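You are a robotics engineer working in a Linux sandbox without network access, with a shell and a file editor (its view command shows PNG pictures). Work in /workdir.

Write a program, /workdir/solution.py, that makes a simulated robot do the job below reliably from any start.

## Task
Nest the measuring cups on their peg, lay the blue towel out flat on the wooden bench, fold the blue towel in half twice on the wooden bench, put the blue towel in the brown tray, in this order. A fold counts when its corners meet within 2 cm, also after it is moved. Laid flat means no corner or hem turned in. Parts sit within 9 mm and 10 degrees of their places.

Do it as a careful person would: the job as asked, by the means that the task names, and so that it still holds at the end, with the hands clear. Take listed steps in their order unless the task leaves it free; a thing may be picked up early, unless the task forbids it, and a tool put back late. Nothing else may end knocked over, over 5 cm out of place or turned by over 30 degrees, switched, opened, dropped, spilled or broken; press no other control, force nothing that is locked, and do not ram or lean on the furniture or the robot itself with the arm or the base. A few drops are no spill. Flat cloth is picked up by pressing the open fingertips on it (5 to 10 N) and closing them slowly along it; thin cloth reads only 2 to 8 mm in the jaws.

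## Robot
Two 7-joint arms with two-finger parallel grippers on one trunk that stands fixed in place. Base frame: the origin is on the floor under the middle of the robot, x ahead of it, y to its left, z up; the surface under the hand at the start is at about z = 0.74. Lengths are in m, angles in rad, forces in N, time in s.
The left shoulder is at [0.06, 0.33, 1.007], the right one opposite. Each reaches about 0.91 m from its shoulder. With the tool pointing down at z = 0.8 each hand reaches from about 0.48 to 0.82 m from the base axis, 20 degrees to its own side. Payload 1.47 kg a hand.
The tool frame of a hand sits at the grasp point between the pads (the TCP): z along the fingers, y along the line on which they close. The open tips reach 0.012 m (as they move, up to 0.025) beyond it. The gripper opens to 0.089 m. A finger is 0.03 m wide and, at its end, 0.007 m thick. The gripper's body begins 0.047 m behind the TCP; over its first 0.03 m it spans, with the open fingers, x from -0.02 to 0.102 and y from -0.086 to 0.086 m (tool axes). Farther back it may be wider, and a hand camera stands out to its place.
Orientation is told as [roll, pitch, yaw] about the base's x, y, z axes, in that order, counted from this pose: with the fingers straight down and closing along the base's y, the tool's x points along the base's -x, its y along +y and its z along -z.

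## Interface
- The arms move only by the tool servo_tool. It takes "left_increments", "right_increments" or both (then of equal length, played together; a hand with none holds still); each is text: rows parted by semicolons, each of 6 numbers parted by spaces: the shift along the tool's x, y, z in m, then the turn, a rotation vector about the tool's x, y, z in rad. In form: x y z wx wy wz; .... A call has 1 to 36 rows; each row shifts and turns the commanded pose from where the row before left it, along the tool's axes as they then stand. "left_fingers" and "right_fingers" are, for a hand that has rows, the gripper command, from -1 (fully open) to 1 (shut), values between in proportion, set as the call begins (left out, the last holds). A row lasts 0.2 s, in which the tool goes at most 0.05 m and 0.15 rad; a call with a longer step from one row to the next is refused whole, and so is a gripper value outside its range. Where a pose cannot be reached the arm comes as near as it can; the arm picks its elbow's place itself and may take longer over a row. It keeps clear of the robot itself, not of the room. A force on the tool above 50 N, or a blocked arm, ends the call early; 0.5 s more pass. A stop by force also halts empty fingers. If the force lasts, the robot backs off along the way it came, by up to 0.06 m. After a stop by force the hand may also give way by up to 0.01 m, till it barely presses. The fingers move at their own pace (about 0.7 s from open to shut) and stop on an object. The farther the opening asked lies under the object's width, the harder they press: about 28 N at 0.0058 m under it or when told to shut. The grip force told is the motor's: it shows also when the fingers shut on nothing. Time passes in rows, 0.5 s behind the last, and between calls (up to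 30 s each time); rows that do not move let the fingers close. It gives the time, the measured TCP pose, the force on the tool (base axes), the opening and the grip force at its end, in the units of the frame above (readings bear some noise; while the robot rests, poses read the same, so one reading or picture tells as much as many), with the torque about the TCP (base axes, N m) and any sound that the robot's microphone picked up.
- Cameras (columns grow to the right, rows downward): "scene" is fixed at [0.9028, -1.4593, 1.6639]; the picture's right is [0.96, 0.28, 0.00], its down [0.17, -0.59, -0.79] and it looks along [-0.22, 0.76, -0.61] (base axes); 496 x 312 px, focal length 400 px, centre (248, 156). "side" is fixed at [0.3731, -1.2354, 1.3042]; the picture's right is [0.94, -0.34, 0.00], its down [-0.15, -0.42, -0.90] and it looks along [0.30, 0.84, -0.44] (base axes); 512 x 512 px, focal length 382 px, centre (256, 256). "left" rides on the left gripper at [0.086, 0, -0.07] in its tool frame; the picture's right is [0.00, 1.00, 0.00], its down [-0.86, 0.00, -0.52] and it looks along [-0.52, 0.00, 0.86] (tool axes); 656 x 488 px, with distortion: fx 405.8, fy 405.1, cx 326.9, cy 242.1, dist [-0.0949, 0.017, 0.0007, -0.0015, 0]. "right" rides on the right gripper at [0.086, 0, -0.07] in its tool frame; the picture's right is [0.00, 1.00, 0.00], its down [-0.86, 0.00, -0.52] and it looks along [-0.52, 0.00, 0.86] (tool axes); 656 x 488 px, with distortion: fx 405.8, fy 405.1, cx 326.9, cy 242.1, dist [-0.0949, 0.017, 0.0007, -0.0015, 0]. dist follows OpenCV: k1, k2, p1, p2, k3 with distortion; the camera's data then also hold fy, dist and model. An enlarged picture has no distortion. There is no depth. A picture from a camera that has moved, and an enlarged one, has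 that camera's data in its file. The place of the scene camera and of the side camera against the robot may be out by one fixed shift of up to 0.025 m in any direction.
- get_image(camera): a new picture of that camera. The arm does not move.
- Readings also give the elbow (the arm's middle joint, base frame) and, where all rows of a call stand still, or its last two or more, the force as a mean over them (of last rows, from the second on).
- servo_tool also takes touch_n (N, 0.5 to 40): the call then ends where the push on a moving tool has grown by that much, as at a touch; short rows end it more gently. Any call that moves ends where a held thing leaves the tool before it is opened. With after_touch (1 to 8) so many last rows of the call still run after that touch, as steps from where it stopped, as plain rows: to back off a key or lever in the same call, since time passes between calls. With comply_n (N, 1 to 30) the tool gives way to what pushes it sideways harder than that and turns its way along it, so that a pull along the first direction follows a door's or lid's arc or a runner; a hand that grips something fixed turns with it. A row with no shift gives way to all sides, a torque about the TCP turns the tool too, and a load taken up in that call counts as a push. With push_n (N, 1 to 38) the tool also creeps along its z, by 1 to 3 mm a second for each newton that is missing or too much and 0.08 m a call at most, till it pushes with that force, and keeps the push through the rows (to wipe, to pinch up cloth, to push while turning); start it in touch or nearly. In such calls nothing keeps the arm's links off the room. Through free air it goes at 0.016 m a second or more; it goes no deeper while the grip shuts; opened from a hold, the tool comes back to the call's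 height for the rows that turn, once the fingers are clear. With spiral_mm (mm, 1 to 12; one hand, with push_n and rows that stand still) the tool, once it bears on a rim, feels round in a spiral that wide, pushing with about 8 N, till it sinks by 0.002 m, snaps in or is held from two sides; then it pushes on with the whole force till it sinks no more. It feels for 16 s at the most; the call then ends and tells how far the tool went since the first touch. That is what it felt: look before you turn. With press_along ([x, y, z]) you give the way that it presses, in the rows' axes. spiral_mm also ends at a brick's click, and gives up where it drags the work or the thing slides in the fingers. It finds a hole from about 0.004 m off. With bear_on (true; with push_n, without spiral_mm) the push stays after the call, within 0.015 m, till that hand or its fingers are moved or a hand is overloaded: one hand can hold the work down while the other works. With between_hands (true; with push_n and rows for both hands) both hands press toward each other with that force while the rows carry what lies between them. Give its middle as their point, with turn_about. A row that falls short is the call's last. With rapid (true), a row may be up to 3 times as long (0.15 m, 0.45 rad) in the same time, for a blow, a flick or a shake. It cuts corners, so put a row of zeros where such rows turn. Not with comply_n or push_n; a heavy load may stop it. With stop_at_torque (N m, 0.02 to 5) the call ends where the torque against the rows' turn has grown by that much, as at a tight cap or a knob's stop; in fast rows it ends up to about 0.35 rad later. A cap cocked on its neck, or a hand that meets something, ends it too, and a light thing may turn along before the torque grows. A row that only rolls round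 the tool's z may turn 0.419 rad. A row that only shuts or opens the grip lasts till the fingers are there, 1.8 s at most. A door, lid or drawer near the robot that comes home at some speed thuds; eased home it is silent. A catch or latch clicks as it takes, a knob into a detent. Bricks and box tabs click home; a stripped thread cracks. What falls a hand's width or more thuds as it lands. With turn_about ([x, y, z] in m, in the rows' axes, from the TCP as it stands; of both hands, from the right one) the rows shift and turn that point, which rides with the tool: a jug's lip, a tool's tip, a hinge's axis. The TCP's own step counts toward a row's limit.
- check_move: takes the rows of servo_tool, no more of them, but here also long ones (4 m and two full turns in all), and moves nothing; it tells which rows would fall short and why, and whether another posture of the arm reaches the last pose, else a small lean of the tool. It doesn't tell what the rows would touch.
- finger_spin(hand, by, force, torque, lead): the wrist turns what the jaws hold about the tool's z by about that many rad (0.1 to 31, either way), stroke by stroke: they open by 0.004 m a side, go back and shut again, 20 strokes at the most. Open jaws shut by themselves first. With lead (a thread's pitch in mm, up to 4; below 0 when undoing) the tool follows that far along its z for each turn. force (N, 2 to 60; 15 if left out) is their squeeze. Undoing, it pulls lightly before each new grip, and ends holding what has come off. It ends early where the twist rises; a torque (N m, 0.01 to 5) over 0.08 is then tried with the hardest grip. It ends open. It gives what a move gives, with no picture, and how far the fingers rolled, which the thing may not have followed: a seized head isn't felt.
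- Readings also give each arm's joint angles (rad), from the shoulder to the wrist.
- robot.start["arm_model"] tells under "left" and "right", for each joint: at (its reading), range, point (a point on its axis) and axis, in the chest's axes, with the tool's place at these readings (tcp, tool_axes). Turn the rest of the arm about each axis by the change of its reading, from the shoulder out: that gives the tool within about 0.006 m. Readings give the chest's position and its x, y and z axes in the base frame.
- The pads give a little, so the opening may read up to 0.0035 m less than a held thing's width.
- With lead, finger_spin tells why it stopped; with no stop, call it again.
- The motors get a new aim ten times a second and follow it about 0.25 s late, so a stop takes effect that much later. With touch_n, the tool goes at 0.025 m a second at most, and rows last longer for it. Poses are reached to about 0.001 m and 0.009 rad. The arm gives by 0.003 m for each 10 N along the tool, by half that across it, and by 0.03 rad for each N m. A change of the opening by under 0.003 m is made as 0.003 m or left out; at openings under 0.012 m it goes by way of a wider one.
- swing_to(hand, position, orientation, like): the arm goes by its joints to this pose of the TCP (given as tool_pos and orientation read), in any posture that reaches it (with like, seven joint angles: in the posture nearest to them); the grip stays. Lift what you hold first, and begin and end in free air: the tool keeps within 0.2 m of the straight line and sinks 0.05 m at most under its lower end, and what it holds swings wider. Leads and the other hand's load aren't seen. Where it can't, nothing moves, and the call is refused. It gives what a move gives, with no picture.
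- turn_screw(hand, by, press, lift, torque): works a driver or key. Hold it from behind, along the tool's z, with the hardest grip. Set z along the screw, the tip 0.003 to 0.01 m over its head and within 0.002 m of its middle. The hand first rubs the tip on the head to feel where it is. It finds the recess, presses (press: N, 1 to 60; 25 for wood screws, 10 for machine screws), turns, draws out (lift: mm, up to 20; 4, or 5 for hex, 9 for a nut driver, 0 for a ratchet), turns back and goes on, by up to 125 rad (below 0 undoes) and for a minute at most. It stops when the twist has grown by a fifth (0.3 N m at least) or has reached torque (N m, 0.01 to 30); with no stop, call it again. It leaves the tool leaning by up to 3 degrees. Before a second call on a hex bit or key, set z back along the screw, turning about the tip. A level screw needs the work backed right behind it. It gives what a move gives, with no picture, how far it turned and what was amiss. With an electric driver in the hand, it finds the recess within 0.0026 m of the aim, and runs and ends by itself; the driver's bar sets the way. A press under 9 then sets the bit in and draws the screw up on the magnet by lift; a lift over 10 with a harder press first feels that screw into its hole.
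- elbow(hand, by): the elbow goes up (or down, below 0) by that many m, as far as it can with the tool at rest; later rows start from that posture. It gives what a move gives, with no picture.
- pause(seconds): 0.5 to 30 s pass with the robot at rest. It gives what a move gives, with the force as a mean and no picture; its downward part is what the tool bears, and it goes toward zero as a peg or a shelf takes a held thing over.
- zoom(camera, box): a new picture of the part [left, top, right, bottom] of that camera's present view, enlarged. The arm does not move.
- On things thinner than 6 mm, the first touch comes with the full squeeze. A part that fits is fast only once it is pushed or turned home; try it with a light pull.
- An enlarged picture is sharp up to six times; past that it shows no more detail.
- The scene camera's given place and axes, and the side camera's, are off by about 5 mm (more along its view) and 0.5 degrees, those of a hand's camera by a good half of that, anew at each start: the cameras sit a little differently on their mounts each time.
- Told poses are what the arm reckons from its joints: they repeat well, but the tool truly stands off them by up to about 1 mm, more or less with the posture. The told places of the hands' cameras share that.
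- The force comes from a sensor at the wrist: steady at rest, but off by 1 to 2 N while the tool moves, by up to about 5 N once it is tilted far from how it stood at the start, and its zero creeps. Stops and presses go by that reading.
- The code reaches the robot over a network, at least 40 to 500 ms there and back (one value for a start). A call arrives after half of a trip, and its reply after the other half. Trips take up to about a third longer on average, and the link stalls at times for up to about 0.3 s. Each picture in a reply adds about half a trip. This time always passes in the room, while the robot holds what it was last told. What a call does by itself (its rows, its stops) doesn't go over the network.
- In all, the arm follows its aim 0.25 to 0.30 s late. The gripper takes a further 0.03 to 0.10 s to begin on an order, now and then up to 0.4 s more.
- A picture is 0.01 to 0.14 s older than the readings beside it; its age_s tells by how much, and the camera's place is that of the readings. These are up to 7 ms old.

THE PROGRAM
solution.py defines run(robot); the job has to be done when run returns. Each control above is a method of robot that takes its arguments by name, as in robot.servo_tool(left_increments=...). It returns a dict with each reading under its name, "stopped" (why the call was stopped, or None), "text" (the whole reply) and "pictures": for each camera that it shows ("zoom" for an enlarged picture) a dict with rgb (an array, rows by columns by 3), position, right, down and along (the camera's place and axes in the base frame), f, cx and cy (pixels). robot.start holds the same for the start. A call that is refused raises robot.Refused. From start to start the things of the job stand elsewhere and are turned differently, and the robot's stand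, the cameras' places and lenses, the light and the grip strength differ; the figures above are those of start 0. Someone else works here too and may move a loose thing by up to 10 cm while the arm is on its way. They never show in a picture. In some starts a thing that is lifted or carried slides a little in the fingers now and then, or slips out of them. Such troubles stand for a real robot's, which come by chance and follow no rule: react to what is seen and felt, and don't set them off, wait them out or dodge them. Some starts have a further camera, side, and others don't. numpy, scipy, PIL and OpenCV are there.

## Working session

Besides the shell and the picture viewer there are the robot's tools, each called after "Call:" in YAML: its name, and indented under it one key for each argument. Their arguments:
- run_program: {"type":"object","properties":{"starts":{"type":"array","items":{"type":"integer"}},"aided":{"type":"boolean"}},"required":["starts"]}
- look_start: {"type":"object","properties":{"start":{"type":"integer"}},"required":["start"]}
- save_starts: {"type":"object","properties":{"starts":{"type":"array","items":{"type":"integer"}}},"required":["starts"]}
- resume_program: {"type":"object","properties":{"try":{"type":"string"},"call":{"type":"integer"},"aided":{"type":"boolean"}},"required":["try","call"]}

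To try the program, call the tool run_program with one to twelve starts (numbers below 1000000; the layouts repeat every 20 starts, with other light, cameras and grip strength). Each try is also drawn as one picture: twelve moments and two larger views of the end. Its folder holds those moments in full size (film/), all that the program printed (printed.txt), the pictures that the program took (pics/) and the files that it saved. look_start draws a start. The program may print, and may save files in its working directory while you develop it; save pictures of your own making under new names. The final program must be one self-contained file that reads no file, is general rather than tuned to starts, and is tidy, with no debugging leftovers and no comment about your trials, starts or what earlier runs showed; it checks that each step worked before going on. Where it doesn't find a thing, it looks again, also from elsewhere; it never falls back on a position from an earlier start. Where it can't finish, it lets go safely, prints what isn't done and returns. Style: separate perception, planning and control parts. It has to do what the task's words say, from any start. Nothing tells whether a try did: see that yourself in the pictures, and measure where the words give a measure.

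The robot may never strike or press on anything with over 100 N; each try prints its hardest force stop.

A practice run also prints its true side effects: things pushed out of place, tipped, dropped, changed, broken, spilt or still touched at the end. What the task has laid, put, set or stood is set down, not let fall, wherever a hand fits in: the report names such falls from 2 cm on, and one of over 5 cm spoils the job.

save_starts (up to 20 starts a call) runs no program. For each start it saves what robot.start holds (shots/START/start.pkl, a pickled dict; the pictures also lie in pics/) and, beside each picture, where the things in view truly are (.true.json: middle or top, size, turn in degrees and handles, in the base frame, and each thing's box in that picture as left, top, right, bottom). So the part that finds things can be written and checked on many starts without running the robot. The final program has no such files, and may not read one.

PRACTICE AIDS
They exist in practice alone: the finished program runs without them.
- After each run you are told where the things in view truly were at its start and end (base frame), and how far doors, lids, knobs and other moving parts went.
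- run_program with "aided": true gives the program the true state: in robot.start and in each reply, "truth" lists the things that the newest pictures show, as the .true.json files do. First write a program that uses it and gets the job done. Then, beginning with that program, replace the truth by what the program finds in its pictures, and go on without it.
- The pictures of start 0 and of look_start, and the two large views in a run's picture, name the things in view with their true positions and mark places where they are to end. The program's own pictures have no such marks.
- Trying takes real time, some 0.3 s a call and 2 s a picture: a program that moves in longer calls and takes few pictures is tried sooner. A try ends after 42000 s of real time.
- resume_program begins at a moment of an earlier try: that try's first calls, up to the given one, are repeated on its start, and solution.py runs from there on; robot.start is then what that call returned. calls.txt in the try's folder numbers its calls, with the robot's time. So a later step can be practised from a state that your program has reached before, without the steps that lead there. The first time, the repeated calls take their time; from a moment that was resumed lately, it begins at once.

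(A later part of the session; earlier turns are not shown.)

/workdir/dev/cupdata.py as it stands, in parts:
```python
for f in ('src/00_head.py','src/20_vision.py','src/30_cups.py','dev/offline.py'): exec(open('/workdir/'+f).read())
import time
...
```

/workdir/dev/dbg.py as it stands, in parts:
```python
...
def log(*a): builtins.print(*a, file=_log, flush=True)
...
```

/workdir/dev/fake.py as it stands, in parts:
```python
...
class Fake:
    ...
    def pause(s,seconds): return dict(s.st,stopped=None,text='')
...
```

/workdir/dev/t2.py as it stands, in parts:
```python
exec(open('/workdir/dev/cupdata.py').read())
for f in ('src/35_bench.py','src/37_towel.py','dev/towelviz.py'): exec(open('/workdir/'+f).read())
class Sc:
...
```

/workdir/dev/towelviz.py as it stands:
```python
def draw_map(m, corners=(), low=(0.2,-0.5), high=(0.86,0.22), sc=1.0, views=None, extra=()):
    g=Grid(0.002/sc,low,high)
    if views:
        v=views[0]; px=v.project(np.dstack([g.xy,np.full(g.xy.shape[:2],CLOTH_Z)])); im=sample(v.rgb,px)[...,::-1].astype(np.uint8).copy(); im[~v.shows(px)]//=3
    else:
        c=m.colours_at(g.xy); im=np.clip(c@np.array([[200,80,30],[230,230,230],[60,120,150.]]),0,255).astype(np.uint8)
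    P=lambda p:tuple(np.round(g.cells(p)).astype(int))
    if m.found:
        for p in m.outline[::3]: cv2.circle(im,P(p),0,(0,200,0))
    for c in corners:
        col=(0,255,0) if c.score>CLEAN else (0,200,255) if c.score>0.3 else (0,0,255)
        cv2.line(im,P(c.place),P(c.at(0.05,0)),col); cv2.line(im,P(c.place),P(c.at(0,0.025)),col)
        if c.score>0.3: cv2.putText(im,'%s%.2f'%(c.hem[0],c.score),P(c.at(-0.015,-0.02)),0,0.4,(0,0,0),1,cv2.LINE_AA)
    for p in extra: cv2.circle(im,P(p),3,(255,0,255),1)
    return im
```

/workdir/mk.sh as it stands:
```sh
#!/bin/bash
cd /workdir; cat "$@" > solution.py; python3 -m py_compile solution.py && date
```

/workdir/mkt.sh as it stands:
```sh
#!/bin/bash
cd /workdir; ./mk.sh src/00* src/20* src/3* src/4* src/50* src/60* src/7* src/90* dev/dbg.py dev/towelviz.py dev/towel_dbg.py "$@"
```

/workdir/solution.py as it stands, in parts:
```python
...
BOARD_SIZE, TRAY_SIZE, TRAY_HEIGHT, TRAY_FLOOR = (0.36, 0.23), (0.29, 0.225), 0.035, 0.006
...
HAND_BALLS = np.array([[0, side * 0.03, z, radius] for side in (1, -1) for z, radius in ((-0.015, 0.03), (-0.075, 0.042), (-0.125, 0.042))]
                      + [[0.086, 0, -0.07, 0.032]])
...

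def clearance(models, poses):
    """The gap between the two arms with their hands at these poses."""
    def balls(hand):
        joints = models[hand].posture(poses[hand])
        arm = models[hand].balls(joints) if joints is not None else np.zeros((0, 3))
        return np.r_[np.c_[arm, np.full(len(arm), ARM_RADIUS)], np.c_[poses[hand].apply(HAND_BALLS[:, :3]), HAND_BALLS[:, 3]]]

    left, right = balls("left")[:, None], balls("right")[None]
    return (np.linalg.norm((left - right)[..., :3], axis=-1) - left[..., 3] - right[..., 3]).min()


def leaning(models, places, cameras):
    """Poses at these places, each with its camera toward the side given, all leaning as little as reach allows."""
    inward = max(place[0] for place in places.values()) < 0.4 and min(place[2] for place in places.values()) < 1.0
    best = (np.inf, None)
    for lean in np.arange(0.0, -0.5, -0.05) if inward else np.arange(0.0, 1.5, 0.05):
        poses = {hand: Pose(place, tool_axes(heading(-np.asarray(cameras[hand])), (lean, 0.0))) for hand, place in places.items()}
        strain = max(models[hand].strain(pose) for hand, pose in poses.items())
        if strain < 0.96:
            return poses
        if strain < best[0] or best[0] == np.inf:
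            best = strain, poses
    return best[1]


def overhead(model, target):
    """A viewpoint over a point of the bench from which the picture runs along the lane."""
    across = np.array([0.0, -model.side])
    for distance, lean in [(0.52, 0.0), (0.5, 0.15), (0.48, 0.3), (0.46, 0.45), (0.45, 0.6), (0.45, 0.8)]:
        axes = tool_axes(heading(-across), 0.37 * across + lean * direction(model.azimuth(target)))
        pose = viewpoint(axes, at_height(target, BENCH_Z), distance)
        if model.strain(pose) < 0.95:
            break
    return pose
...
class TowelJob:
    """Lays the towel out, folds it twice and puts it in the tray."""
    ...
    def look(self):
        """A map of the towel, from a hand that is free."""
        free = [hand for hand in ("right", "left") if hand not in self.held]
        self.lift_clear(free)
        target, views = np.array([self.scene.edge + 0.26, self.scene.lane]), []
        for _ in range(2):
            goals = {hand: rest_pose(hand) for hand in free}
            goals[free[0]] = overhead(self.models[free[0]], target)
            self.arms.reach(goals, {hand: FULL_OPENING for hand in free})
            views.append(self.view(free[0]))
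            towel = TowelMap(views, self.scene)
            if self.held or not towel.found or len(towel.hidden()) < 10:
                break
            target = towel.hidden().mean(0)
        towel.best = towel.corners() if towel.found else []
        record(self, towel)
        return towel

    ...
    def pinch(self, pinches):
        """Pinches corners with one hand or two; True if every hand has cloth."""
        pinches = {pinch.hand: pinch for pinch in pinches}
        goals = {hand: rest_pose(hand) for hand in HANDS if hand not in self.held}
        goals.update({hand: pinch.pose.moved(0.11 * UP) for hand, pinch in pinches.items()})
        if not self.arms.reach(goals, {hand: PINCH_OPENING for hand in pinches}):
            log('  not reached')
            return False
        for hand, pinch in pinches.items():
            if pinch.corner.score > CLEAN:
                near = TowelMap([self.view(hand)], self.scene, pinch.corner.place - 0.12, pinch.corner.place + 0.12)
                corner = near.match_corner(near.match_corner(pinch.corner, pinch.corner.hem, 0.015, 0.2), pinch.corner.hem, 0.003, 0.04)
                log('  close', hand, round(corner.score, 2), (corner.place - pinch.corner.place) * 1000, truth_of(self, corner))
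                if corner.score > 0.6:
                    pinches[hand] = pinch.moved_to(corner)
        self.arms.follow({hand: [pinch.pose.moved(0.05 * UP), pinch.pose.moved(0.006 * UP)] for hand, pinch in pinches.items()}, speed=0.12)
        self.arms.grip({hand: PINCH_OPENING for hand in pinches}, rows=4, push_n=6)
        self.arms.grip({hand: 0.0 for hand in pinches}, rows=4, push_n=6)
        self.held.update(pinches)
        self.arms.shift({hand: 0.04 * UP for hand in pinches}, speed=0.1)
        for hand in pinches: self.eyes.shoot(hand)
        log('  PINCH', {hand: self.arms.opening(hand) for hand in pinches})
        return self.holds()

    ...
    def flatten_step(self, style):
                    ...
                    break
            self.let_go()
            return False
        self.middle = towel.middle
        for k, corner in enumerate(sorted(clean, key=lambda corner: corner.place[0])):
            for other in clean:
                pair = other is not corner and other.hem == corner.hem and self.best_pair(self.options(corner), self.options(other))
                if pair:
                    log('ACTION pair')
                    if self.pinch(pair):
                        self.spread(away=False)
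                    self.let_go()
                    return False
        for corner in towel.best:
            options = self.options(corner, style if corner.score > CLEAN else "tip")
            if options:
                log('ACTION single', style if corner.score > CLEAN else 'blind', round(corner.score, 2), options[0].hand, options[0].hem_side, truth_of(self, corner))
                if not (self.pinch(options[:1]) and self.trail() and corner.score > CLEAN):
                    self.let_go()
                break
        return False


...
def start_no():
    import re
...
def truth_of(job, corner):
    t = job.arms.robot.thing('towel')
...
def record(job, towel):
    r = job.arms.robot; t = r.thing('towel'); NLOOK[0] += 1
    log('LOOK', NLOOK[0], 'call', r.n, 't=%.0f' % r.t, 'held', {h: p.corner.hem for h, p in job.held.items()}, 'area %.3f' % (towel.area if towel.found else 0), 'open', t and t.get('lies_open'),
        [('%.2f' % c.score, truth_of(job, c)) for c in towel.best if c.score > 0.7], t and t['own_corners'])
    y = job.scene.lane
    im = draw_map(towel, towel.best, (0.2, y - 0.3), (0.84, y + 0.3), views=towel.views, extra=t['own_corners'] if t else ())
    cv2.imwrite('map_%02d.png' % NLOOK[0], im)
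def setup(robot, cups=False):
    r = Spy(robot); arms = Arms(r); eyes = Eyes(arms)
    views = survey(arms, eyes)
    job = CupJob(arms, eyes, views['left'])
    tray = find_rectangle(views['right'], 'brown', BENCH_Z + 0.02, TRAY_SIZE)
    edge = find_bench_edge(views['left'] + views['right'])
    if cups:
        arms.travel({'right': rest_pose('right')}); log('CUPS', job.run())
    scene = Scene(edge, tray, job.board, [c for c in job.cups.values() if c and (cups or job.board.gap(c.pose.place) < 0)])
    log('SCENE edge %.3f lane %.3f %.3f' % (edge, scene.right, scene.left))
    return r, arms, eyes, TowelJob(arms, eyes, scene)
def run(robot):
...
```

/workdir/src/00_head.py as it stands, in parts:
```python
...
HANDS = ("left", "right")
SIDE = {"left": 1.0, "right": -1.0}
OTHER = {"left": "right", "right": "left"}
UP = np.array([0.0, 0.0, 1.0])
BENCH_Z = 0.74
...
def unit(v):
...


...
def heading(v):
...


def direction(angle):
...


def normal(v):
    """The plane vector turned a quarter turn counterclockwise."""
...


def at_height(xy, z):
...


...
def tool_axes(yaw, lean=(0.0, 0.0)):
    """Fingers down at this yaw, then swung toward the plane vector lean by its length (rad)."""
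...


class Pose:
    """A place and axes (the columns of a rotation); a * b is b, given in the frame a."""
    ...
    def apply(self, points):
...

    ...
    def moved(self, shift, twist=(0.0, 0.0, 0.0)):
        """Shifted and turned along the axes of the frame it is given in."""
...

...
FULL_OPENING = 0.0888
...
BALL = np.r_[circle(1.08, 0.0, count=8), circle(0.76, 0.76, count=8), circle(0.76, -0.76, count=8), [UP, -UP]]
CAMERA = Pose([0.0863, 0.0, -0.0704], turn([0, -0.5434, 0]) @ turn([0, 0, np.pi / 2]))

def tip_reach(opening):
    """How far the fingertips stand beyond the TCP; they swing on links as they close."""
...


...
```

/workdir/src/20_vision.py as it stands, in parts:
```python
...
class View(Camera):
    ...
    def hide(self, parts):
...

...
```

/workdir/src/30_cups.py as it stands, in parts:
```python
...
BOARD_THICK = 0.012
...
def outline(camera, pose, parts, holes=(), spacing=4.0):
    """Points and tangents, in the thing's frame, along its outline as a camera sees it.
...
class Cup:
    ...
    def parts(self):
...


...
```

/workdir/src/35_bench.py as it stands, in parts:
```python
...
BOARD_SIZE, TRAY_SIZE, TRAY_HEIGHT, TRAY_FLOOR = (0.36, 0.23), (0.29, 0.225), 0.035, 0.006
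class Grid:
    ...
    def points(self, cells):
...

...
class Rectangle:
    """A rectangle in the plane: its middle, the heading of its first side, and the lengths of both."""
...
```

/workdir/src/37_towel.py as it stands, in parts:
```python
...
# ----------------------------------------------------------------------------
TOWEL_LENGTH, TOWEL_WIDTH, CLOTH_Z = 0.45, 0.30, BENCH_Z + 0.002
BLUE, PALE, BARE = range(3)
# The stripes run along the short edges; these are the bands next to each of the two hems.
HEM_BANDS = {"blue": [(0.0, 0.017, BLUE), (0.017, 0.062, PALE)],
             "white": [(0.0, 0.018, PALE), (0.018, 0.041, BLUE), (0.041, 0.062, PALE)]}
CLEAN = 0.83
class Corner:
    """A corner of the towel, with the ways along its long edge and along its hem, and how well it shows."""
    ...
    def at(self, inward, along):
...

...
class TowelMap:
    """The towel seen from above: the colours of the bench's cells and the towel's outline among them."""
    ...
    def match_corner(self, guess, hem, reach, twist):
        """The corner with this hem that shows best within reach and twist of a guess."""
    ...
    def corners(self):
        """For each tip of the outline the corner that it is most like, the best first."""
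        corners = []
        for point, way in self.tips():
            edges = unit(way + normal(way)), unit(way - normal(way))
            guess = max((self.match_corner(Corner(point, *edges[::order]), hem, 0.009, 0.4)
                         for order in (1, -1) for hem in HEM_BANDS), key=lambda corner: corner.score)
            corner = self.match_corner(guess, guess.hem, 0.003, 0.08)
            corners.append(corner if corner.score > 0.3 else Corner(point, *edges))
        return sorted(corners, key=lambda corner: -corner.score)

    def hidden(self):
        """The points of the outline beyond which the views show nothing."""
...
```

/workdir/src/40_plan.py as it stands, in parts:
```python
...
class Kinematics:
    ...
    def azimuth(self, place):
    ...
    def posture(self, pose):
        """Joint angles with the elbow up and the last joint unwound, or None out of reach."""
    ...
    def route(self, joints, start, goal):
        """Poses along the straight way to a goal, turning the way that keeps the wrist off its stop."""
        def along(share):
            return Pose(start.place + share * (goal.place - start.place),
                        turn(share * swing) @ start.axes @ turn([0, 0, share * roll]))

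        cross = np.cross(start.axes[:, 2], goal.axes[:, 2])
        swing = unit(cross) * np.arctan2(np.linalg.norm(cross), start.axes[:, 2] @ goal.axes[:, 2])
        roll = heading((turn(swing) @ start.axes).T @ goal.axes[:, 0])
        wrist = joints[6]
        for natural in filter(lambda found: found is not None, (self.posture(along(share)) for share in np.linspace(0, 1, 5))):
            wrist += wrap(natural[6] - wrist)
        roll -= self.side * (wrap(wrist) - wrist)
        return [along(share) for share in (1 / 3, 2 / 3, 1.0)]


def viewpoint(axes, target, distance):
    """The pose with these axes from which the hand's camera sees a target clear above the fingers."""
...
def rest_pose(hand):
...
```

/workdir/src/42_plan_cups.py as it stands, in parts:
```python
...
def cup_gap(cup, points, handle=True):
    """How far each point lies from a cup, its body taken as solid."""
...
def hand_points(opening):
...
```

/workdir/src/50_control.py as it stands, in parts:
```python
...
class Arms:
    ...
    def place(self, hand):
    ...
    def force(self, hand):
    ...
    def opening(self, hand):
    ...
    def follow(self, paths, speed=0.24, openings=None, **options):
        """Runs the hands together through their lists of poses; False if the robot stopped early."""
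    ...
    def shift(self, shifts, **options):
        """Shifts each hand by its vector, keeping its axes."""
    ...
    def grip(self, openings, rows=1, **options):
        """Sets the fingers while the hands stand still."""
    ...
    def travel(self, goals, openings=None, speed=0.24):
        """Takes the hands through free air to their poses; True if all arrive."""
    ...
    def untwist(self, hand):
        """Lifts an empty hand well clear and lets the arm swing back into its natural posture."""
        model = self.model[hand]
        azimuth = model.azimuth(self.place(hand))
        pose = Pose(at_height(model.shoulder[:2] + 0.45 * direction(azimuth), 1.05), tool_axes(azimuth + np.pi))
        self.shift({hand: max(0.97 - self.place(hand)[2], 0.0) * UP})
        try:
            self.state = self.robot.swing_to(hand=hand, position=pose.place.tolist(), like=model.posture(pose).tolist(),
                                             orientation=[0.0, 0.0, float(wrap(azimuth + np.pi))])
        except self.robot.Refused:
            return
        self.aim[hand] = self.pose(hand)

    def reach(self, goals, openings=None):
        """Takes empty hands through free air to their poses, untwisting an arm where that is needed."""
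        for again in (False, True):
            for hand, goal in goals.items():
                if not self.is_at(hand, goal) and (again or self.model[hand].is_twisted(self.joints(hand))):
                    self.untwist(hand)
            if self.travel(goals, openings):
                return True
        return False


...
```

View /workdir/tmp/a.png

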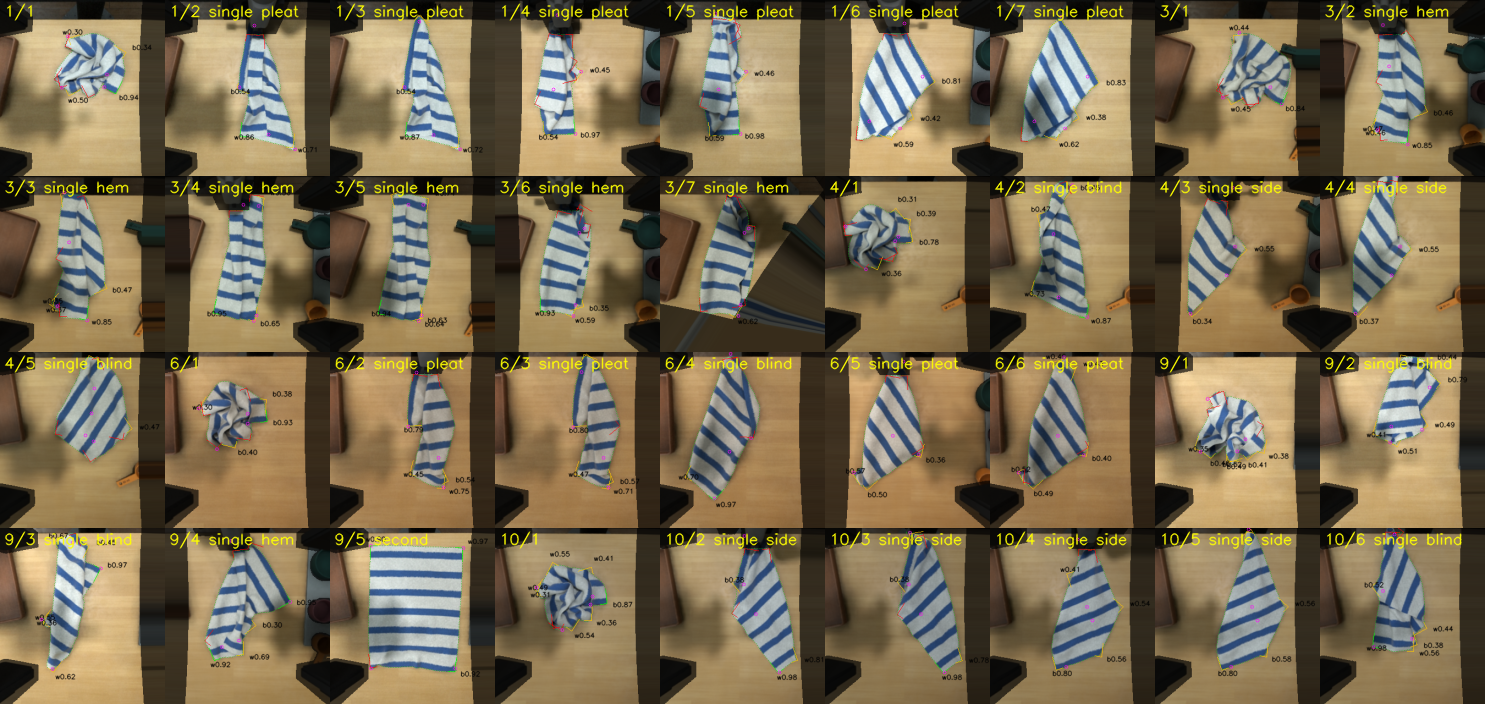

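```bash
cd /workdir; cp -r src src_bak_015
python3 - <<'EOF'
import re
p='src/37_towel.py'; s=open(p).read()
s=s.replace('TOWEL_LENGTH, TOWEL_WIDTH, CLOTH_Z = 0.45, 0.30,','TOWEL_LENGTH, TOWEL_WIDTH, CLOTH_Z = 0.45, 0.336,')
s=s.replace('''{"blue": [(0.0, 0.017, BLUE), (0.017, 0.062, PALE)],
             "white": [(0.0, 0.018, PALE), (0.018, 0.041, BLUE), (0.041, 0.062, PALE)]}''','''{"blue": [(0.0, 0.018, BLUE), (0.018, 0.062, PALE)],
             "white": [(0.0, 0.021, PALE), (0.021, 0.0435, BLUE), (0.0435, 0.064, PALE)]}''')
s+='''
    def frame(self):
        """The least rectangle around the towel, its first side the one that runs more along x."""
        middle, size, angle = cv2.minAreaRect(self.outline.astype(np.float32))
        turns = int(np.round(angle / 90))
        return Rectangle(middle, np.radians(angle - 90 * turns), np.roll(size, turns) + self.grid.step)
'''
open(p,'w').write(s)

p='src/40_plan.py'; s=open(p).read()
s=s.replace("return [along(share) for share in (1 / 3, 2 / 3, 1.0)]","return [along(share) for share in np.linspace(0, 1, 7)[1:]]")
s+='''

def clearance(models, poses):
    """The gap between the two arms with their hands at these poses."""
    def balls(hand):
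        joints = models[hand].posture(poses[hand])
        arm = models[hand].balls(joints) if joints is not None else np.zeros((0, 3))
        return np.r_[np.c_[arm, np.full(len(arm), 0.05)], np.c_[poses[hand].apply(HAND_BALLS[:, :3]), HAND_BALLS[:, 3]]]

    left, right = balls("left")[:, None], balls("right")[None]
    return (np.linalg.norm((left - right)[..., :3], axis=-1) - left[..., 3] - right[..., 3]).min()


def plan_turns(models, joints, now, goals):
    """Steps that take the hands to their goals clear of each other: together, in turn, or by way of their rest."""
    def least_gap(steps):
        poses, gaps = dict(now), [0.04]
        for step in steps:
            for stage in zip(*(models[hand].route(joints[hand], poses[hand], goal) for hand, goal in step.items())):
                poses.update(zip(step, stage))
                gaps.append(clearance(models, poses))
        return min(gaps)

    in_turn = [{hand: goal} for hand, goal in goals.items()]
    best = (-np.inf, None)
    for steps in ([goals], in_turn, in_turn[::-1], [{hand: rest_pose(hand) for hand in goals}, goals]):
        gap = least_gap(steps)
        if gap > best[0] + 0.005:
            best = gap, steps
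        if gap > 0.03:
            break
    return best[1]
'''
open(p,'w').write(s)

p='src/00_head.py'; s=open(p).read()
s=s.replace('''CAMERA = Pose(''','''HAND_BALLS = np.array([[0.086, 0, -0.07, 0.032]] + [[0, side * 0.03, z, radius] for side in (1, -1) for z, radius in
                                                    ((-0.015, 0.03), (-0.075, 0.042), (-0.125, 0.042))])
CAMERA = Pose(''',1)
open(p,'w').write(s)

p='src/50_control.py'; s=open(p).read()
s=s.replace('''        azimuth = model.azimuth(self.place(hand))
        pose = Pose(at_height''','''        azimuth = SIDE[hand] * max(SIDE[hand] * model.azimuth(self.place(hand)), 0.0)
        pose = Pose(at_height''')
s=s.replace('''            if self.travel(goals, openings):
                return True
        return False''','''            steps = plan_turns(self.model, {hand: self.joints(hand) for hand in HANDS}, self.aim, goals)
            if all(self.travel(step, openings) for step in steps):
                return True
        return False''')
open(p,'w').write(s)
EOF
cat > src/44_plan_towel.py <<'EOF'


# ----------------------------------------------------------------------------
# Planning: the towel
# ----------------------------------------------------------------------------
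PINCH_DEPTH = 0.04  # so much cloth is gathered into the jaws
PINCH_INSET = 0.018  # from the corner to the middle of the fingers, along the edge that is pinched
OUTSIDE = 0.01  # the outer finger comes down so far beside that edge
SHUT_TIPS = np.array([0.0, 0.0, tip_reach(0.0)])


class Scene:
    """What stands around the towel, and the free lane between the tray and the cups."""

    def __init__(self, edge, tray, board, cups):
        self.edge, self.tray, self.board, self.cups = edge, tray, board, cups
        self.parts = [part for cup in cups for part in cup.parts()]
        self.right = tray.corners()[:, 1].max()
        self.left = min([board.corners()[:, 1].min()] + [part[:, 1].min() for part in self.parts])
        self.lane = (self.left + self.right) / 2
        self.near = max(edge + 0.035, 0.28)

    def may_be_cloth(self, xy):
        return (xy[..., 0] > self.edge) & (self.board.gap(xy) > 0.004)

    def room(self, points):
        """The least gap between these points and the tray's rim, the board and the cups."""
        rim = np.maximum(np.abs(self.tray.gap(points) + 0.005) - 0.008, points[:, 2] - BENCH_Z - TRAY_HEIGHT)
        board = np.maximum(self.board.gap(points), points[:, 2] - BENCH_Z - BOARD_THICK)
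        return min(gaps.min() for gaps in [rim, board] + [cup_gap(cup, points) - 0.01 for cup in self.cups])


def overhead(model, target, distance):
    """A viewpoint over a point of the bench from which the picture runs along the lane."""
    across = np.array([0.0, -model.side])
    for lean in np.arange(0.0, 0.9, 0.1):
        axes = tool_axes(heading(-across), 0.37 * across + lean * direction(model.azimuth(target)))
        pose = viewpoint(axes, at_height(target, BENCH_Z), distance * (1 - 0.15 * lean))
        if model.strain(pose) < 0.95:
            break
    return pose


def holding_pose(model, xy, height, camera):
    """The pose with the shut fingertips so high over a point and the camera to that side, leaning as reach demands."""
    outward = direction(model.azimuth(xy))
    near = np.linalg.norm(xy - model.shoulder[:2]) < 0.3 and height < 0.2
    best = (np.inf, None)
    for lean in np.arange(0.0, -0.55, -0.05) if near else np.arange(0.0, 1.5, 0.05):
        axes = tool_axes(heading(-np.asarray(camera)), lean * outward)
        pose = Pose(at_height(xy, BENCH_Z + height) - axes @ SHUT_TIPS, axes)
        strain = model.strain(pose)
        if strain < best[0] or best[0] == np.inf:
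            best = strain, pose
        if strain < 0.96:
            break
    return best[1]


class Pinch:
    """A hand's grip on an edge of the cloth next to a corner; side is 1 if that edge leaves it under the camera, or -1."""

    def __init__(self, hand, corner, side, depth, lean=np.zeros(2)):
        self.hand, self.corner, self.side, self.depth, self.lean = hand, corner, side, depth, lean
        self.opening = depth + OUTSIDE
        axes = tool_axes(heading(-side * corner.along), lean)
        tips = at_height(corner.at((depth - OUTSIDE) / 2, PINCH_INSET), BENCH_Z + 0.015 * np.linalg.norm(lean))
        self.pose = Pose(tips - tip_reach(self.opening) * axes[:, 2], axes)

    def moved_to(self, corner):
        return Pinch(self.hand, corner, self.side, self.depth, self.lean)

    def carried(self, model, xy, height, edge):
        """The hand's pose when it holds the cloth there, with the edge leaving this way."""
        return holding_pose(model, np.asarray(xy), height, self.side * np.asarray(edge))


def pinches(model, hand, scene, corner, depth=PINCH_DEPTH):
    """The ways in which a hand can pinch a corner, each with its drawback."""
    outward = corner.along * np.sign(corner.along @ direction(model.azimuth(corner.place)))
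    for side in (1, -1):
        for lean in (0.0, 0.15, 0.3):
            pinch = Pinch(hand, corner, side, depth, lean * outward)
            strain = model.strain(pinch.pose)
            if strain < 0.97:
                tips = pinch.pose.apply([[0, 0.03, 0], [0, -0.03, 0]])
                if scene.room(pinch.pose.apply(hand_points(pinch.opening))) > 0.003 and tips[:, 0].min() > scene.edge - 0.005:
                    yield pinch, max(strain, 0.6) + 2 * lean + 0.2 * (side > 0)
                break


def blind_corner(point, way):
    """A stand-in for a corner, by which a tip of the cloth is pinched squarely."""
    return Corner(point - PINCH_INSET * normal(way), way, normal(way))


def turns_freely(model, pinch):
    """Whether the wrist can follow the pinched edge as that is swung to run across the lane."""
    across = pinch.carried(model, pinch.corner.place, 0.0, [0.0, -model.side])
    joints = [model.posture(pose) for pose in (pinch.pose, across)]
    return all(found is not None for found in joints) and abs(joints[0][6] - joints[1][6]) < 2.2


def plan_pinch(models, hands, scene, corner, others=None, hem=False):
    """The best pinch on a corner by one of these hands, clear of the others' poses; or None."""
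    options = [option for hand in hands for option in pinches(models[hand], hand, scene, corner)]
    for pinch, _ in sorted(options, key=lambda option: option[1]):
        if hem and not turns_freely(models[pinch.hand], pinch):
            continue
        if not others or all(clearance(models, {**others, pinch.hand: pinch.pose.moved(lift * UP)}) > 0.015 for lift in (0, 0.11)):
            return pinch
    return None


def plan_pair(models, scene, corners):
    """Pinches for both hands on the two corners of a hem, or None."""
    for left, right in sorted((corners, corners[::-1]), key=lambda pair: pair[1].place[1] - pair[0].place[1]):
        first = left.place[1] > right.place[1] - 0.08 and plan_pinch(models, ["left"], scene, left, hem=True)
        second = first and plan_pinch(models, ["right"], scene, right, {"left": first.pose}, hem=True)
        if second:
            return first, second
    return None


def plan_trail(scene, hand):
    """Points and heights along which one hand draws the hanging towel out on the bench."""
    start, end = np.array([[0.33, -0.07 * SIDE[hand]], [0.70, 0.16 * SIDE[hand]]]) + [0.0, scene.lane - 0.04]
    return [(start + share * (end - start), height) for share, height in ((0, 0.58), (0.08, 0.53), (0.4, 0.44), (1, 0.22))]


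def plan_laying(start, end, drop, height):
    """Places along the lane and heights by which hanging cloth is laid down; it first touches at a flat slant."""
    return [(start, drop + 0.06)] + [(start + along * (end - start), height + (1 - down) * (drop - height))
                                     for along, down in ((0.06, 0.0), (0.3, 0.2), (0.7, 0.66), (1.0, 1.0))]
EOF
cat > src/70_toweljob.py <<'EOF'


# ----------------------------------------------------------------------------
# Control: handling cloth
# ----------------------------------------------------------------------------
class ClothHands:
    """Looks at the towel, pinches it and carries it; held tells which hand has which pinch."""

    def __init__(self, arms, eyes, scene):
        self.arms, self.eyes, self.scene, self.models = arms, eyes, scene, arms.model
        self.held = {}

    def free(self):
        return [hand for hand in ("right", "left") if hand not in self.held]

    def holders(self):
        return {hand: self.arms.pose(hand) for hand in self.held}

    def tips(self, hand):
        return self.arms.pose(hand).apply(SHUT_TIPS)

    def span(self):
        return float(np.linalg.norm(self.tips("left") - self.tips("right")))

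    def view(self, hand):
        view = self.eyes.look(hand)
        view.hide(self.scene.parts)
        return view

    def lift_clear(self, hands):
        lifts = {hand: 0.9 - self.arms.place(hand)[2] for hand in hands if self.arms.place(hand)[2] < 0.89}
        if lifts:
            self.arms.shift({hand: lift * UP for hand, lift in lifts.items()})

    def look(self, target=None, distance=0.58):
        """A map of the towel, from a hand that is free."""
        free, views = self.free(), []
        target = np.array([self.scene.near + 0.21, self.scene.lane]) if target is None else target
        self.lift_clear(free)
        for _ in range(2):
            goals = {hand: rest_pose(hand) for hand in free}
            goals[free[0]] = overhead(self.models[free[0]], target, distance)
            self.arms.reach(goals, {hand: FULL_OPENING for hand in free})
            views.append(self.view(free[0]))
            towel = TowelMap(views, self.scene)
            if self.held or not towel.found or len(towel.hidden()) < 60:
                break
            target = (towel.hidden().mean(0) + towel.middle) / 2
        towel.best = towel.corners() if towel.found else []
        record(self, towel)  # DBG
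        return towel

    def holds(self):
        return all(self.arms.opening(hand) > 0.0008 for hand in self.held)

    def refind(self, hand, corner, reach=0.015):
        """A corner as this hand's camera now sees it."""
        near = TowelMap([self.view(hand)], self.scene, corner.place - 0.1 - reach, corner.place + 0.1 + reach)
        for reach, twist in ((reach, 0.2), (reach / 3, 0.08), (0.003, 0.04)):
            corner = near.match_corner(corner, corner.hem, reach, twist)
        return corner

    def pinch(self, *pinches):
        """Pinches the cloth with one hand or two; True if every hand has some."""
        pinches = {pinch.hand: pinch for pinch in pinches}
        openings = {hand: pinch.opening for hand, pinch in pinches.items()}
        goals = {hand: pinches[hand].pose.moved(0.11 * UP) if hand in pinches else rest_pose(hand) for hand in self.free()}
        if not self.arms.reach(goals, openings):
            log('  not reached')  # DBG
            return False
        for hand, pinch in pinches.items():
            if pinch.corner.score > CLEAN:
                corner = self.refind(hand, pinch.corner)
                log('  close', hand, round(corner.score, 2), (corner.place - pinch.corner.place) * 1000, truth_of(self, corner))  # DBG
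                if corner.score > 0.6:
                    pinches[hand] = pinch.moved_to(corner)
        self.arms.follow({hand: [pinch.pose.moved(0.05 * UP), pinch.pose.moved(0.006 * UP)] for hand, pinch in pinches.items()}, speed=0.12)
        self.arms.grip(openings, rows=4, push_n=6)
        self.arms.grip({hand: 0.0 for hand in pinches}, rows=4, push_n=6)
        self.held.update(pinches)
        self.arms.shift({hand: 0.02 * UP for hand in pinches}, speed=0.1)
        log('  PINCH', {hand: self.arms.opening(hand) for hand in pinches})  # DBG
        return self.holds()

    def let_go(self, *hands, opening=0.05):
        """Opens these hands, or all that hold, and lifts them."""
        hands = hands or list(self.held)
        if hands:
            self.arms.grip({hand: opening for hand in hands})
            self.lift_clear(hands)
        self.held = {hand: pinch for hand, pinch in self.held.items() if hand not in hands}

    def station(self, xy, height, span=0.0):
        """Poses for the hands that hold the towel, side by side around a point, the pinched edges facing inward."""
        return {hand: pinch.carried(self.models[hand], np.add(xy, [0.0, SIDE[hand] * span / 2]), height, [0.0, -SIDE[hand]])
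                for hand, pinch in self.held.items()}

    def run_through(self, stations, **options):
        """Carries the cloth through these poses; True if the hands still have it."""
        self.arms.follow({hand: [station[hand] for station in stations] for hand in stations[0]}, **options)
        return self.holds()

    def trail(self):
        """Hangs the towel from the hand that holds it and draws it out on the bench."""
        (hand,) = self.held
        way = plan_trail(self.scene, hand)
        self.arms.shift({hand: at_height((way[0][0] - self.arms.place(hand)[:2]) * [0.3, 0.7], 0.2)})
        self.arms.travel(self.station(*way[0]))
        self.arms.pause(1.0)
        return self.holds() and self.run_through([self.station(*point) for point in way[1:]], speed=0.2)

    def stretch(self, xy, height, longest):
        """Hangs the towel between both hands and draws it taut; gives the span."""
        span = np.clip(self.span() - 0.03, 0.22, longest - 0.03)
        goal = self.station(np.add(xy, [0.05, 0.0]), 0.75 * height, span)
        routes = {hand: self.models[hand].route(self.arms.joints(hand), self.arms.aim[hand], goal[hand]) for hand in HANDS}
        for left, right in zip(routes["left"], routes["right"]):
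            apart = (left.place - right.place) * [1, 1, 0]
            widen = max(min(span, 0.25) - np.linalg.norm(apart), 0.0) / 2 * unit(apart)
            left.place, right.place = left.place + widen, right.place - widen
        self.arms.follow(routes)
        self.run_through([self.station(xy, height, span)])
        self.arms.shift({hand: np.array([0.0, SIDE[hand] * (longest - span) / 2, 0.0]) for hand in HANDS}, speed=0.025, touch_n=3)
        log('  SPAN', round(self.span(), 3), 'of', round(longest, 3), self.arms.force('left'), self.arms.force('right'))  # DBG
        self.arms.robot.towel()  # DBG
        return self.span()

    def lay(self, way, y, span):
        return self.holds() and self.run_through([self.station((x, y), height, span) for x, height in way], speed=0.2)


# ----------------------------------------------------------------------------
# Control: laying the towel flat
# ----------------------------------------------------------------------------
class Spreading:
    """Hung by its diagonal and laid down, the towel shows its other corners; by two of one hem it is laid flat."""

    def __init__(self, hands):
        self.hands, self.scene, self.models = hands, hands.scene, hands.models
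        self.trust_pairs = True

    def step(self):
        """One look and one go at the towel; gives its map if it lies flat already."""
        towel = self.hands.look()
        if is_flat(towel):
            return towel
        if not self.by_hem(towel):
            self.by_diagonal(towel)
        self.hands.let_go()
        return None

    def by_hem(self, towel):
        trusted, self.trust_pairs = self.trust_pairs, True
        for corners in hem_pairs(towel.best) if trusted else []:
            pair = plan_pair(self.models, self.scene, corners)
            if pair:
                log('ACTION pair', [(p.hand, p.side, truth_of(self.hands, p.corner)) for p in pair])  # DBG
                self.trust_pairs = self.hands.pinch(*pair) and self.spread()
                return True
        return False

    def by_diagonal(self, towel):
        hands = self.hands
        first = next(filter(None, (plan_pinch(self.models, HANDS, self.scene, pinchable(corner)) for corner in towel.best)), None)
        log('ACTION single', first and (round(first.corner.score, 2), first.hand, first.side, truth_of(hands, first.corner)))  # DBG
        if not (first and hands.pinch(first) and hands.trail()):
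            return
        towel = hands.look(np.array([0.46, self.scene.lane - 0.04]), 0.48)
        if self.by_neighbour(towel):
            return
        holder = hands.tips(first.hand)[:2]
        back = unit(plan_trail(self.scene, first.hand)[0][0] - holder)
        ends = sorted(towel.best, key=lambda corner: -(corner.place - holder) @ back)[:2]
        second = next(filter(None, (plan_pinch(self.models, hands.free(), self.scene, pinchable(corner), hands.holders())
                                    for corner in ends)), None)
        log('ACTION tip', second and (round(second.corner.score, 2), second.hand, second.side, truth_of(hands, second.corner)))  # DBG
        if not (second and hands.pinch(second)):
            return
        y = self.scene.lane - 0.03
        span = hands.stretch((0.34, y), 0.47, 0.53)
        drop = np.interp(span, (0.36, 0.46), (0.42, 0.28))
        if hands.lay(plan_laying(0.3, 0.68, drop, 0.045), y, span - 0.01):
            kept = max(hands.held.values(), key=lambda pinch: pinch.corner.score)
            if kept.corner.score > CLEAN:
                hands.let_go(OTHER[kept.hand])
                self.by_neighbour(hands.look(np.array([0.46, y]), 0.48))

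    def by_neighbour(self, towel):
        """With a corner in one hand, takes the other corner of its hem, if that shows, and spreads the towel."""
        hands = self.hands
        (first,) = hands.held.values()
        for corner in neighbours(towel.best, first.corner.hem, hands.tips(first.hand)):
            second = plan_pinch(self.models, hands.free(), self.scene, corner, hands.holders(), hem=True)
            if second:
                log('ACTION neighbour', (round(corner.score, 2), second.hand, second.side, truth_of(hands, corner)))  # DBG
                if hands.pinch(second):
                    self.spread()
                return True
        return False

    def spread(self):
        """Lays the towel down the lane from the two corners held; False if they were not those of a whole hem."""
        hands, near, full = self.hands, self.scene.near, TOWEL_WIDTH - 2 * PINCH_INSET
        drop = TOWEL_LENGTH - PINCH_DEPTH
        # A corner falls open best when it is laid with the same face up as it was pinched.
        away = any(SIDE[hand] * (pinch.corner.inward @ normal(pinch.corner.along)) < 0 for hand, pinch in hands.held.items())
        log('  SPREAD away', away, {hand: round(SIDE[hand] * (pinch.corner.inward @ normal(pinch.corner.along))) for hand, pinch in hands.held.items()})  # DBG
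        span = hands.stretch((0.36 if away else 0.55, self.scene.lane), drop + 0.07, full + 0.004)
        way = plan_laying(near - 0.03, near + drop + 0.005, drop, 0.012) if away else plan_laying(near + TOWEL_LENGTH + 0.03, near + PINCH_DEPTH, drop, 0.012)
        hands.lay(way, self.scene.lane, min(span - 0.002, full))
        return span > full - 0.02
EOF
cat >> src/37_towel.py <<'EOF'


def is_flat(towel):
    """Whether the whole towel lies open, with every corner out."""
    if not towel.found:
        return False
    frame = towel.frame()
    gaps = np.linalg.norm(frame.corners()[:, None] - towel.outline, axis=-1).min(1)
    log('  FLAT? area %.3f' % (towel.area / (TOWEL_LENGTH * TOWEL_WIDTH)), 'frame', frame.middle, round(frame.angle, 2), frame.size, 'gaps', gaps)  # DBG
    return (towel.area > 0.95 * TOWEL_LENGTH * TOWEL_WIDTH and gaps.max() < 0.018 and frame.size[0] > frame.size[1]
            and sum(corner.score > 0.7 for corner in towel.best) == 4)


def hem_pairs(corners):
    """The pairs of clean corners that may be the two ends of one hem."""
    clean = [corner for corner in corners if corner.score > CLEAN]
    for k, first in enumerate(clean):
        for second in clean[k + 1:]:
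            apart = np.linalg.norm(first.place - second.place)
            if first.hem == second.hem and apart < TOWEL_WIDTH + 0.015 and (apart > 0.22 or second.score > 0.95):
                yield first, second


def neighbours(corners, hem, held):
    """The clean corners that may share their hem with the corner held at this point."""
    for corner in corners:
        toward = held - at_height(corner.place, CLOTH_Z)
        if (corner.score > CLEAN and corner.hem == hem and 0.15 < np.linalg.norm(toward) < TOWEL_WIDTH + 0.005
                and corner.along @ unit(toward[:2]) > 0.6):
            yield corner
EOF
cat >> src/44_plan_towel.py <<'EOF'


def pinchable(corner):
    return corner if corner.score > CLEAN else blind_corner(corner.tip, corner.way)
EOF
python3 - <<'EOF'
p='/workdir/src/37_towel.py'; s=open(p).read()
s=s.replace('''            corners.append(corner if corner.score > 0.3 else Corner(point, *edges))
''','''            corners.append(corner if corner.score > 0.3 else Corner(point, *edges))
            corners[-1].tip, corners[-1].way = point, way
''')
open(p,'w').write(s)
EOF
cat dev/fake.py
```

```text
"""A kinematic stand-in for the robot, to catch plain coding errors before a try."""
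import pickle, sys, os
os.makedirs('/workdir/tmp/fake_start1', exist_ok=True); os.chdir('/workdir/tmp/fake_start1'); open('log.txt','w').close()
exec(open('/workdir/solution.py').read()); exec(open('/workdir/dev/offline.py').read())
class Fake:
    class Refused(Exception): pass
    def __init__(s, run):
        s.start = pickle.load(open('/workdir/shots/1/start.pkl','rb')); s.st = dict(s.start); s.st.pop('pictures')
        s.M = {h: Kinematics(s.start, h) for h in HANDS}
        s.pics = {h: [load_pic(f) for f in sorted(glob.glob(f'/workdir/runs/{run}/pics/*_{h}.png'))][1:5] for h in HANDS}
        s.top = {h: [load_pic('/workdir/runs/'+f) for f in sys.argv[2:]] for h in HANDS}; s.n = 0
    def pose(s,h): return Pose(s.st[h+'_tool_pos'], Rotation.from_euler('xyz', s.st[h+'_orientation']).as_matrix() @ FINGERS_DOWN)
    def put(s,h,p):
        s.st[h+'_tool_pos']=list(p.place); s.st[h+'_orientation']=list(Rotation.from_matrix(p.axes@FINGERS_DOWN).as_euler('xyz'))
        j=s.M[h].posture(p)
        if j is None: print('OUT OF REACH',h,p.place,p.axes[:,2])
        else: s.st[h+'_joint angles']=list(j)
    def servo_tool(s, **kw):
        for h in HANDS:
            if h+'_increments' in kw:
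                p=s.pose(h); rows=[np.array(r.split(),float) for r in kw[h+'_increments'].split(';')]
                for r in rows:
                    assert np.linalg.norm(r[:3])<=0.05*(3 if kw.get('rapid') else 1) and np.linalg.norm(r[3:])<=0.15*(3 if kw.get('rapid') else 1); p=p*Pose(r[:3],turn(r[3:]))
                s.put(h,p)
                if h+'_fingers' in kw: s.st[h+'_opening']=max(0.003,(1-kw[h+'_fingers'])/2*FULL_OPENING)
        s.st['time']+=0.5+0.2*len(rows); return dict(s.st,stopped=None,text='')
    def pause(s,seconds): return dict(s.st,stopped=None,text='')
    def swing_to(s,hand,position,orientation,like): s.put(hand,Pose(position,Rotation.from_euler('xyz',orientation).as_matrix()@FINGERS_DOWN)); return s.pause(0)
    def get_image(s,camera):
        if camera not in HANDS: return {'pictures':{}}
        if s.pics[camera]: return {'pictures':{camera:s.pics[camera].pop(0)}}
        if s.st[camera+'_tool_pos'][2]>1.05: s.n+=1
        return {'pictures':{camera:s.top[camera][(s.n-1)//1%len(s.top[camera])]}}
run(Fake(sys.argv[1]))
```

```bash
cd /workdir; grep -h SCENE runs/015_*/log.txt | tr '\n' ';'; echo
cat >> src/44_plan_towel.py <<'EOF'


def frame_corner(frame, end, side, across=False):
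    """A corner of a rectangle, to be pinched on its end, or (across) on its side."""
    edges = -end * frame.axes[0], -side * frame.axes[1]
    return Corner(frame.at(frame.size / 2 * [end, side]), *(edges[::-1] if across else edges))


def plan_fold_arc(length, short, height):
    """Distances from the goal edge and heights by which an edge comes down on it without dragging the lower layer."""
    free = length / 2 - short
    return [(length / 2 - free * share * np.cos(angle), max(free * share * np.sin(angle), height))
            for angle, share in ((2.4, 0.92), (1.57, 0.8), (0.9, 0.86), (0.5, 0.92), (0.2, 0.97), (0.0, 1.0))]
EOF
cat >> src/70_toweljob.py <<'EOF'


# ----------------------------------------------------------------------------
# Control: folding the towel and putting it away
# ----------------------------------------------------------------------------
class Folding:
    """Folds the near hem onto the far one, then the left side onto the right, and carries the towel to the tray."""

    def __init__(self, hands):
        self.hands, self.scene, self.models = hands, hands.scene, hands.models

    def over(self, goals, short, height, lean=None):
        """Poses that hold the pinched edges so high and so far short of their goal corners."""
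        poses = {}
        for hand, pinch in self.hands.held.items():
            xy = goals[hand].at(short, PINCH_INSET)
            poses[hand] = pinch.carried(self.models[hand], xy, height, goals[hand].along)
            if lean and hand in lean:
                axes = tool_axes(heading(-pinch.side * goals[hand].along), lean[hand])
                poses[hand] = Pose(at_height(xy, BENCH_Z + height) - axes @ SHUT_TIPS, axes)
        return poses

    def first(self, towel, depth, short, height, opening):
        hands, frame = self.hands, towel.frame()

        def corner(end, hand):
            place = frame_corner(frame, end, SIDE[hand]).place
            return min((corner for corner in towel.best if corner.hem), key=lambda corner: np.linalg.norm(corner.place - place))

        pair = [min(pinches(self.models[hand], hand, self.scene, corner(-1, hand), depth), key=lambda option: option[1],
                    default=(None,))[0] for hand in HANDS]
        log('ACTION fold1', depth, short, height, opening, [p and p.side for p in pair])  # DBG
        if None in pair or not hands.pinch(*pair):
            return False
        span, y = TOWEL_WIDTH - 2 * PINCH_INSET - 0.002, frame.middle[1]
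        if not hands.lay([(0.32, 0.06), (0.31, 0.13), (0.31, 0.2), (0.37, 0.17)], y, span):
            return False
        goals = {hand: Corner(np.array([0.61, y + SIDE[hand] * TOWEL_WIDTH / 2]), np.array([-1.0, 0.0]), np.array([0.0, -SIDE[hand]]))
                 for hand in HANDS}
        hands.run_through([self.over(goals, 0.18, 0.13, {hand: (0.35, 0.0) for hand in HANDS})], speed=0.15)
        for hand in HANDS:
            near = TowelMap([hands.view(hand)], self.scene, goals[hand].place - 0.16, goals[hand].place + 0.16)
            seen = [c for c in near.corners() if c.score > 0.7 and c.inward @ goals[hand].inward > 0.9 and c.along @ goals[hand].along > 0.9] if near.found else []
            log('  goal', hand, [(c.place, round(c.score, 2), truth_of(hands, c)) for c in seen])  # DBG
            if not seen:
                return False
            goals[hand] = seen[0]
        along = unit(goals["right"].place - goals["left"].place)
        goals = {hand: Corner(goal.place, -normal(along), SIDE[hand] * along) for hand, goal in goals.items()}
        hands.run_through([self.over(goals, *point) for point in plan_fold_arc(TOWEL_LENGTH, short, height)[2:]], speed=0.1)
        hands.arms.robot.towel()  # DBG
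        hands.let_go(opening=opening)
        return True

    def second(self, towel, depth, short, height, opening, lean):
        hands, frame = self.hands, towel.frame()
        ends = {"left": -1, "right": 1}
        corners = {hand: frame_corner(frame, end, 1, True) for hand, end in ends.items()}
        goals = {hand: frame_corner(frame, end, -1, True) for hand, end in ends.items()}
        for corner in (*corners.values(), *goals.values()):
            corner.place = corner.at(0.0, 0.004)
        log('ACTION fold2', depth, short, height, opening, lean, frame.middle, frame.angle, frame.size)  # DBG
        if not hands.pinch(*(Pinch(hand, corner, -1, depth) for hand, corner in corners.items())):
            return False
        arc = plan_fold_arc(frame.size[1], short, height)
        hands.run_through([self.over(goals, *point, {"left": (0.0, -lean * min(k / 2, 1))}) for k, point in enumerate(arc)], speed=0.1)
        hands.arms.robot.towel()  # DBG
        hands.let_go(opening=opening)
        return True

    def put_away(self, towel, depth):
        hands, frame, tray = self.hands, towel.frame(), self.scene.tray
        edge = Corner(frame.at([-PINCH_INSET, -frame.size[1] / 2]), frame.axes[1], frame.axes[0])
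        log('ACTION put', depth, frame.middle, frame.angle, frame.size)  # DBG
        pinch = Pinch("right", edge, 1, depth)
        if not hands.pinch(pinch):
            return False
        model, drop = self.models["right"], frame.size[1] - depth
        hands.run_through([{"right": pinch.carried(model, edge.at(inward, PINCH_INSET), height, edge.along)}
                           for inward, height in ((0.04, 0.07), (0.09, 0.16), (0.1, 0.23))], speed=0.1)
        hands.arms.robot.towel()  # DBG
        end = depth - frame.size[1] / 2
        hands.run_through([{"right": pinch.carried(model, tray.at([0.0, across]), height, tray.axes[0])} for across, height in (
            (end + drop + 0.04, 0.23), (end + drop + 0.03, drop + 0.05), (end + 0.7 * drop, 0.75 * drop), (end + 0.02, 0.045), (end, TRAY_FLOOR + 0.012))], speed=0.1)
        hands.arms.robot.towel()  # DBG
        hands.let_go(opening=0.06)
        return True
EOF
python3 - <<'EOF'
p='/workdir/dev/towel_dbg.py'; s=open(p).read()
s=s.replace("return r, arms, eyes, TowelJob(arms, eyes, scene)","return r, arms, eyes, ClothHands(arms, eyes, scene)")
s=s.replace("    y = job.scene.lane\n","    y = job.scene.lane if not towel.found or towel.middle[1] > job.scene.right else towel.middle[1]\n")
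s+='''
def fold_errors(r, tag):
    t = r.towel(); K = np.array(t['own_corners']) if t else None
    if t: log('ERR', tag, 'pairs', np.round((K[0] - K[1]) * 1000), np.round((K[3] - K[2]) * 1000), 'max4 %.0f' % (1000 * max(np.linalg.norm(a - b) for a in K for b in K)), 'top', t['top_z'])
'''
open(p,'w').write(s)
EOF
cat > dev/run_t2.py <<'EOF'
def run(robot):
    r, arms, eyes, hands = setup(robot, cups=CUPS)
    v = start_no() % 4
    spreading, folding, towel, t0 = Spreading(hands), Folding(hands), None, r.t
    while r.t < t0 + 330 and not towel:
        towel = spreading.step()
    log('RESULT flat', bool(towel), 't=%.0f' % (r.t - t0))
    depth, short, height, opening = [(0.04, 0.04, 0.02, 0.07), (0.03, 0.03, 0.02, 0.07), (0.04, 0.04, 0.008, 0.07), (0.025, 0.025, 0.012, 0.06)][v]
    if towel and folding.first(towel, depth, short, height, opening):
        towel = hands.look(); fold_errors(r, 'fold1')
        if folding.second(towel, max(depth, 0.03), max(short, 0.03), height + 0.003, opening, 0.3):
            towel = hands.look(); fold_errors(r, 'fold2')
            if folding.put_away(towel, 0.04):
                hands.look(hands.scene.tray.middle, 0.45); fold_errors(r, 'tray')
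    hands.let_go()
CUPS = True
EOF
./mkt.sh dev/run_t2.py; sed -i 's/^CUPS = True/CUPS = False/' solution.py; grep -n "LOOK\|get_image" runs/015_start9/log.txt | cut -c1-60 | tail -32; ls runs/015_start9/pics | grep png | tr '\n' ' '
```

```text
SCENE edge 0.264 lane -0.277 0.175;SCENE edge 0.213 lane -0.318 0.115;SCENE edge 0.264 lane -0.210 0.120;SCENE edge 0.216 lane -0.183 0.262;SCENE edge 0.216 lane -0.241 0.208;SCENE edge 0.216 lane -0.296 0.137;SCENE edge 0.216 lane -0.284 0.149;SCENE edge 0.267 lane -0.282 0.107;SCENE edge 0.267 lane -0.233 0.060;SCENE edge 0.216 lane -0.288 0.124;SCENE edge 0.216 lane -0.316 0.170;SCENE edge 0.216 lane -0.262 0.146;
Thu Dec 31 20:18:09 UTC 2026
1:#1 get_image left
2:#2 get_image right
4:#4 get_image left
5:#5 get_image right
7:#7 get_image left
8:#8 get_image right
10:#10 get_image left
11:#11 get_image right
15:#14 get_image right
16:LOOK 1 call 14 t=20 held {} area 0.044 open 0.29 [] [[0.5
23:#20 get_image left
32:#28 get_image right
33:LOOK 2 call 28 t=48 held {} area 0.047 open 0.3 [('0.79',
40:#34 get_image right
49:#42 get_image right
50:LOOK 3 call 42 t=74 held {} area 0.053 open 0.34 [('0.97'
53:#44 get_image right
59:#49 get_image right
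66:#55 get_image left
67:LOOK 4 call 55 t=100 held {'right': 'blue'} area 0.068 op
72:#59 get_image left
78:#64 get_image left
84:#68 get_image scene
91:#74 get_image right
93:#76 get_image right
94:LOOK 5 call 76 t=138 held {} area 0.148 open 0.96 [('0.97
97:#78 get_image left
103:#83 get_image left
000_left.png 000_right.png 000_scene.png 000_side.png 001_left.png 002_right.png 004_left.png 005_right.png 008_left.png 009_right.png 011_left.png 012_right.png 017_right.png 024_left.png 035_right.png 042_right.png 053_right.png 055_right.png 061_right.png 070_left.png 076_left.png 082_left.png 086_scene.png 094_right.png 096_right.png 099_left.png 104_left.png 
```

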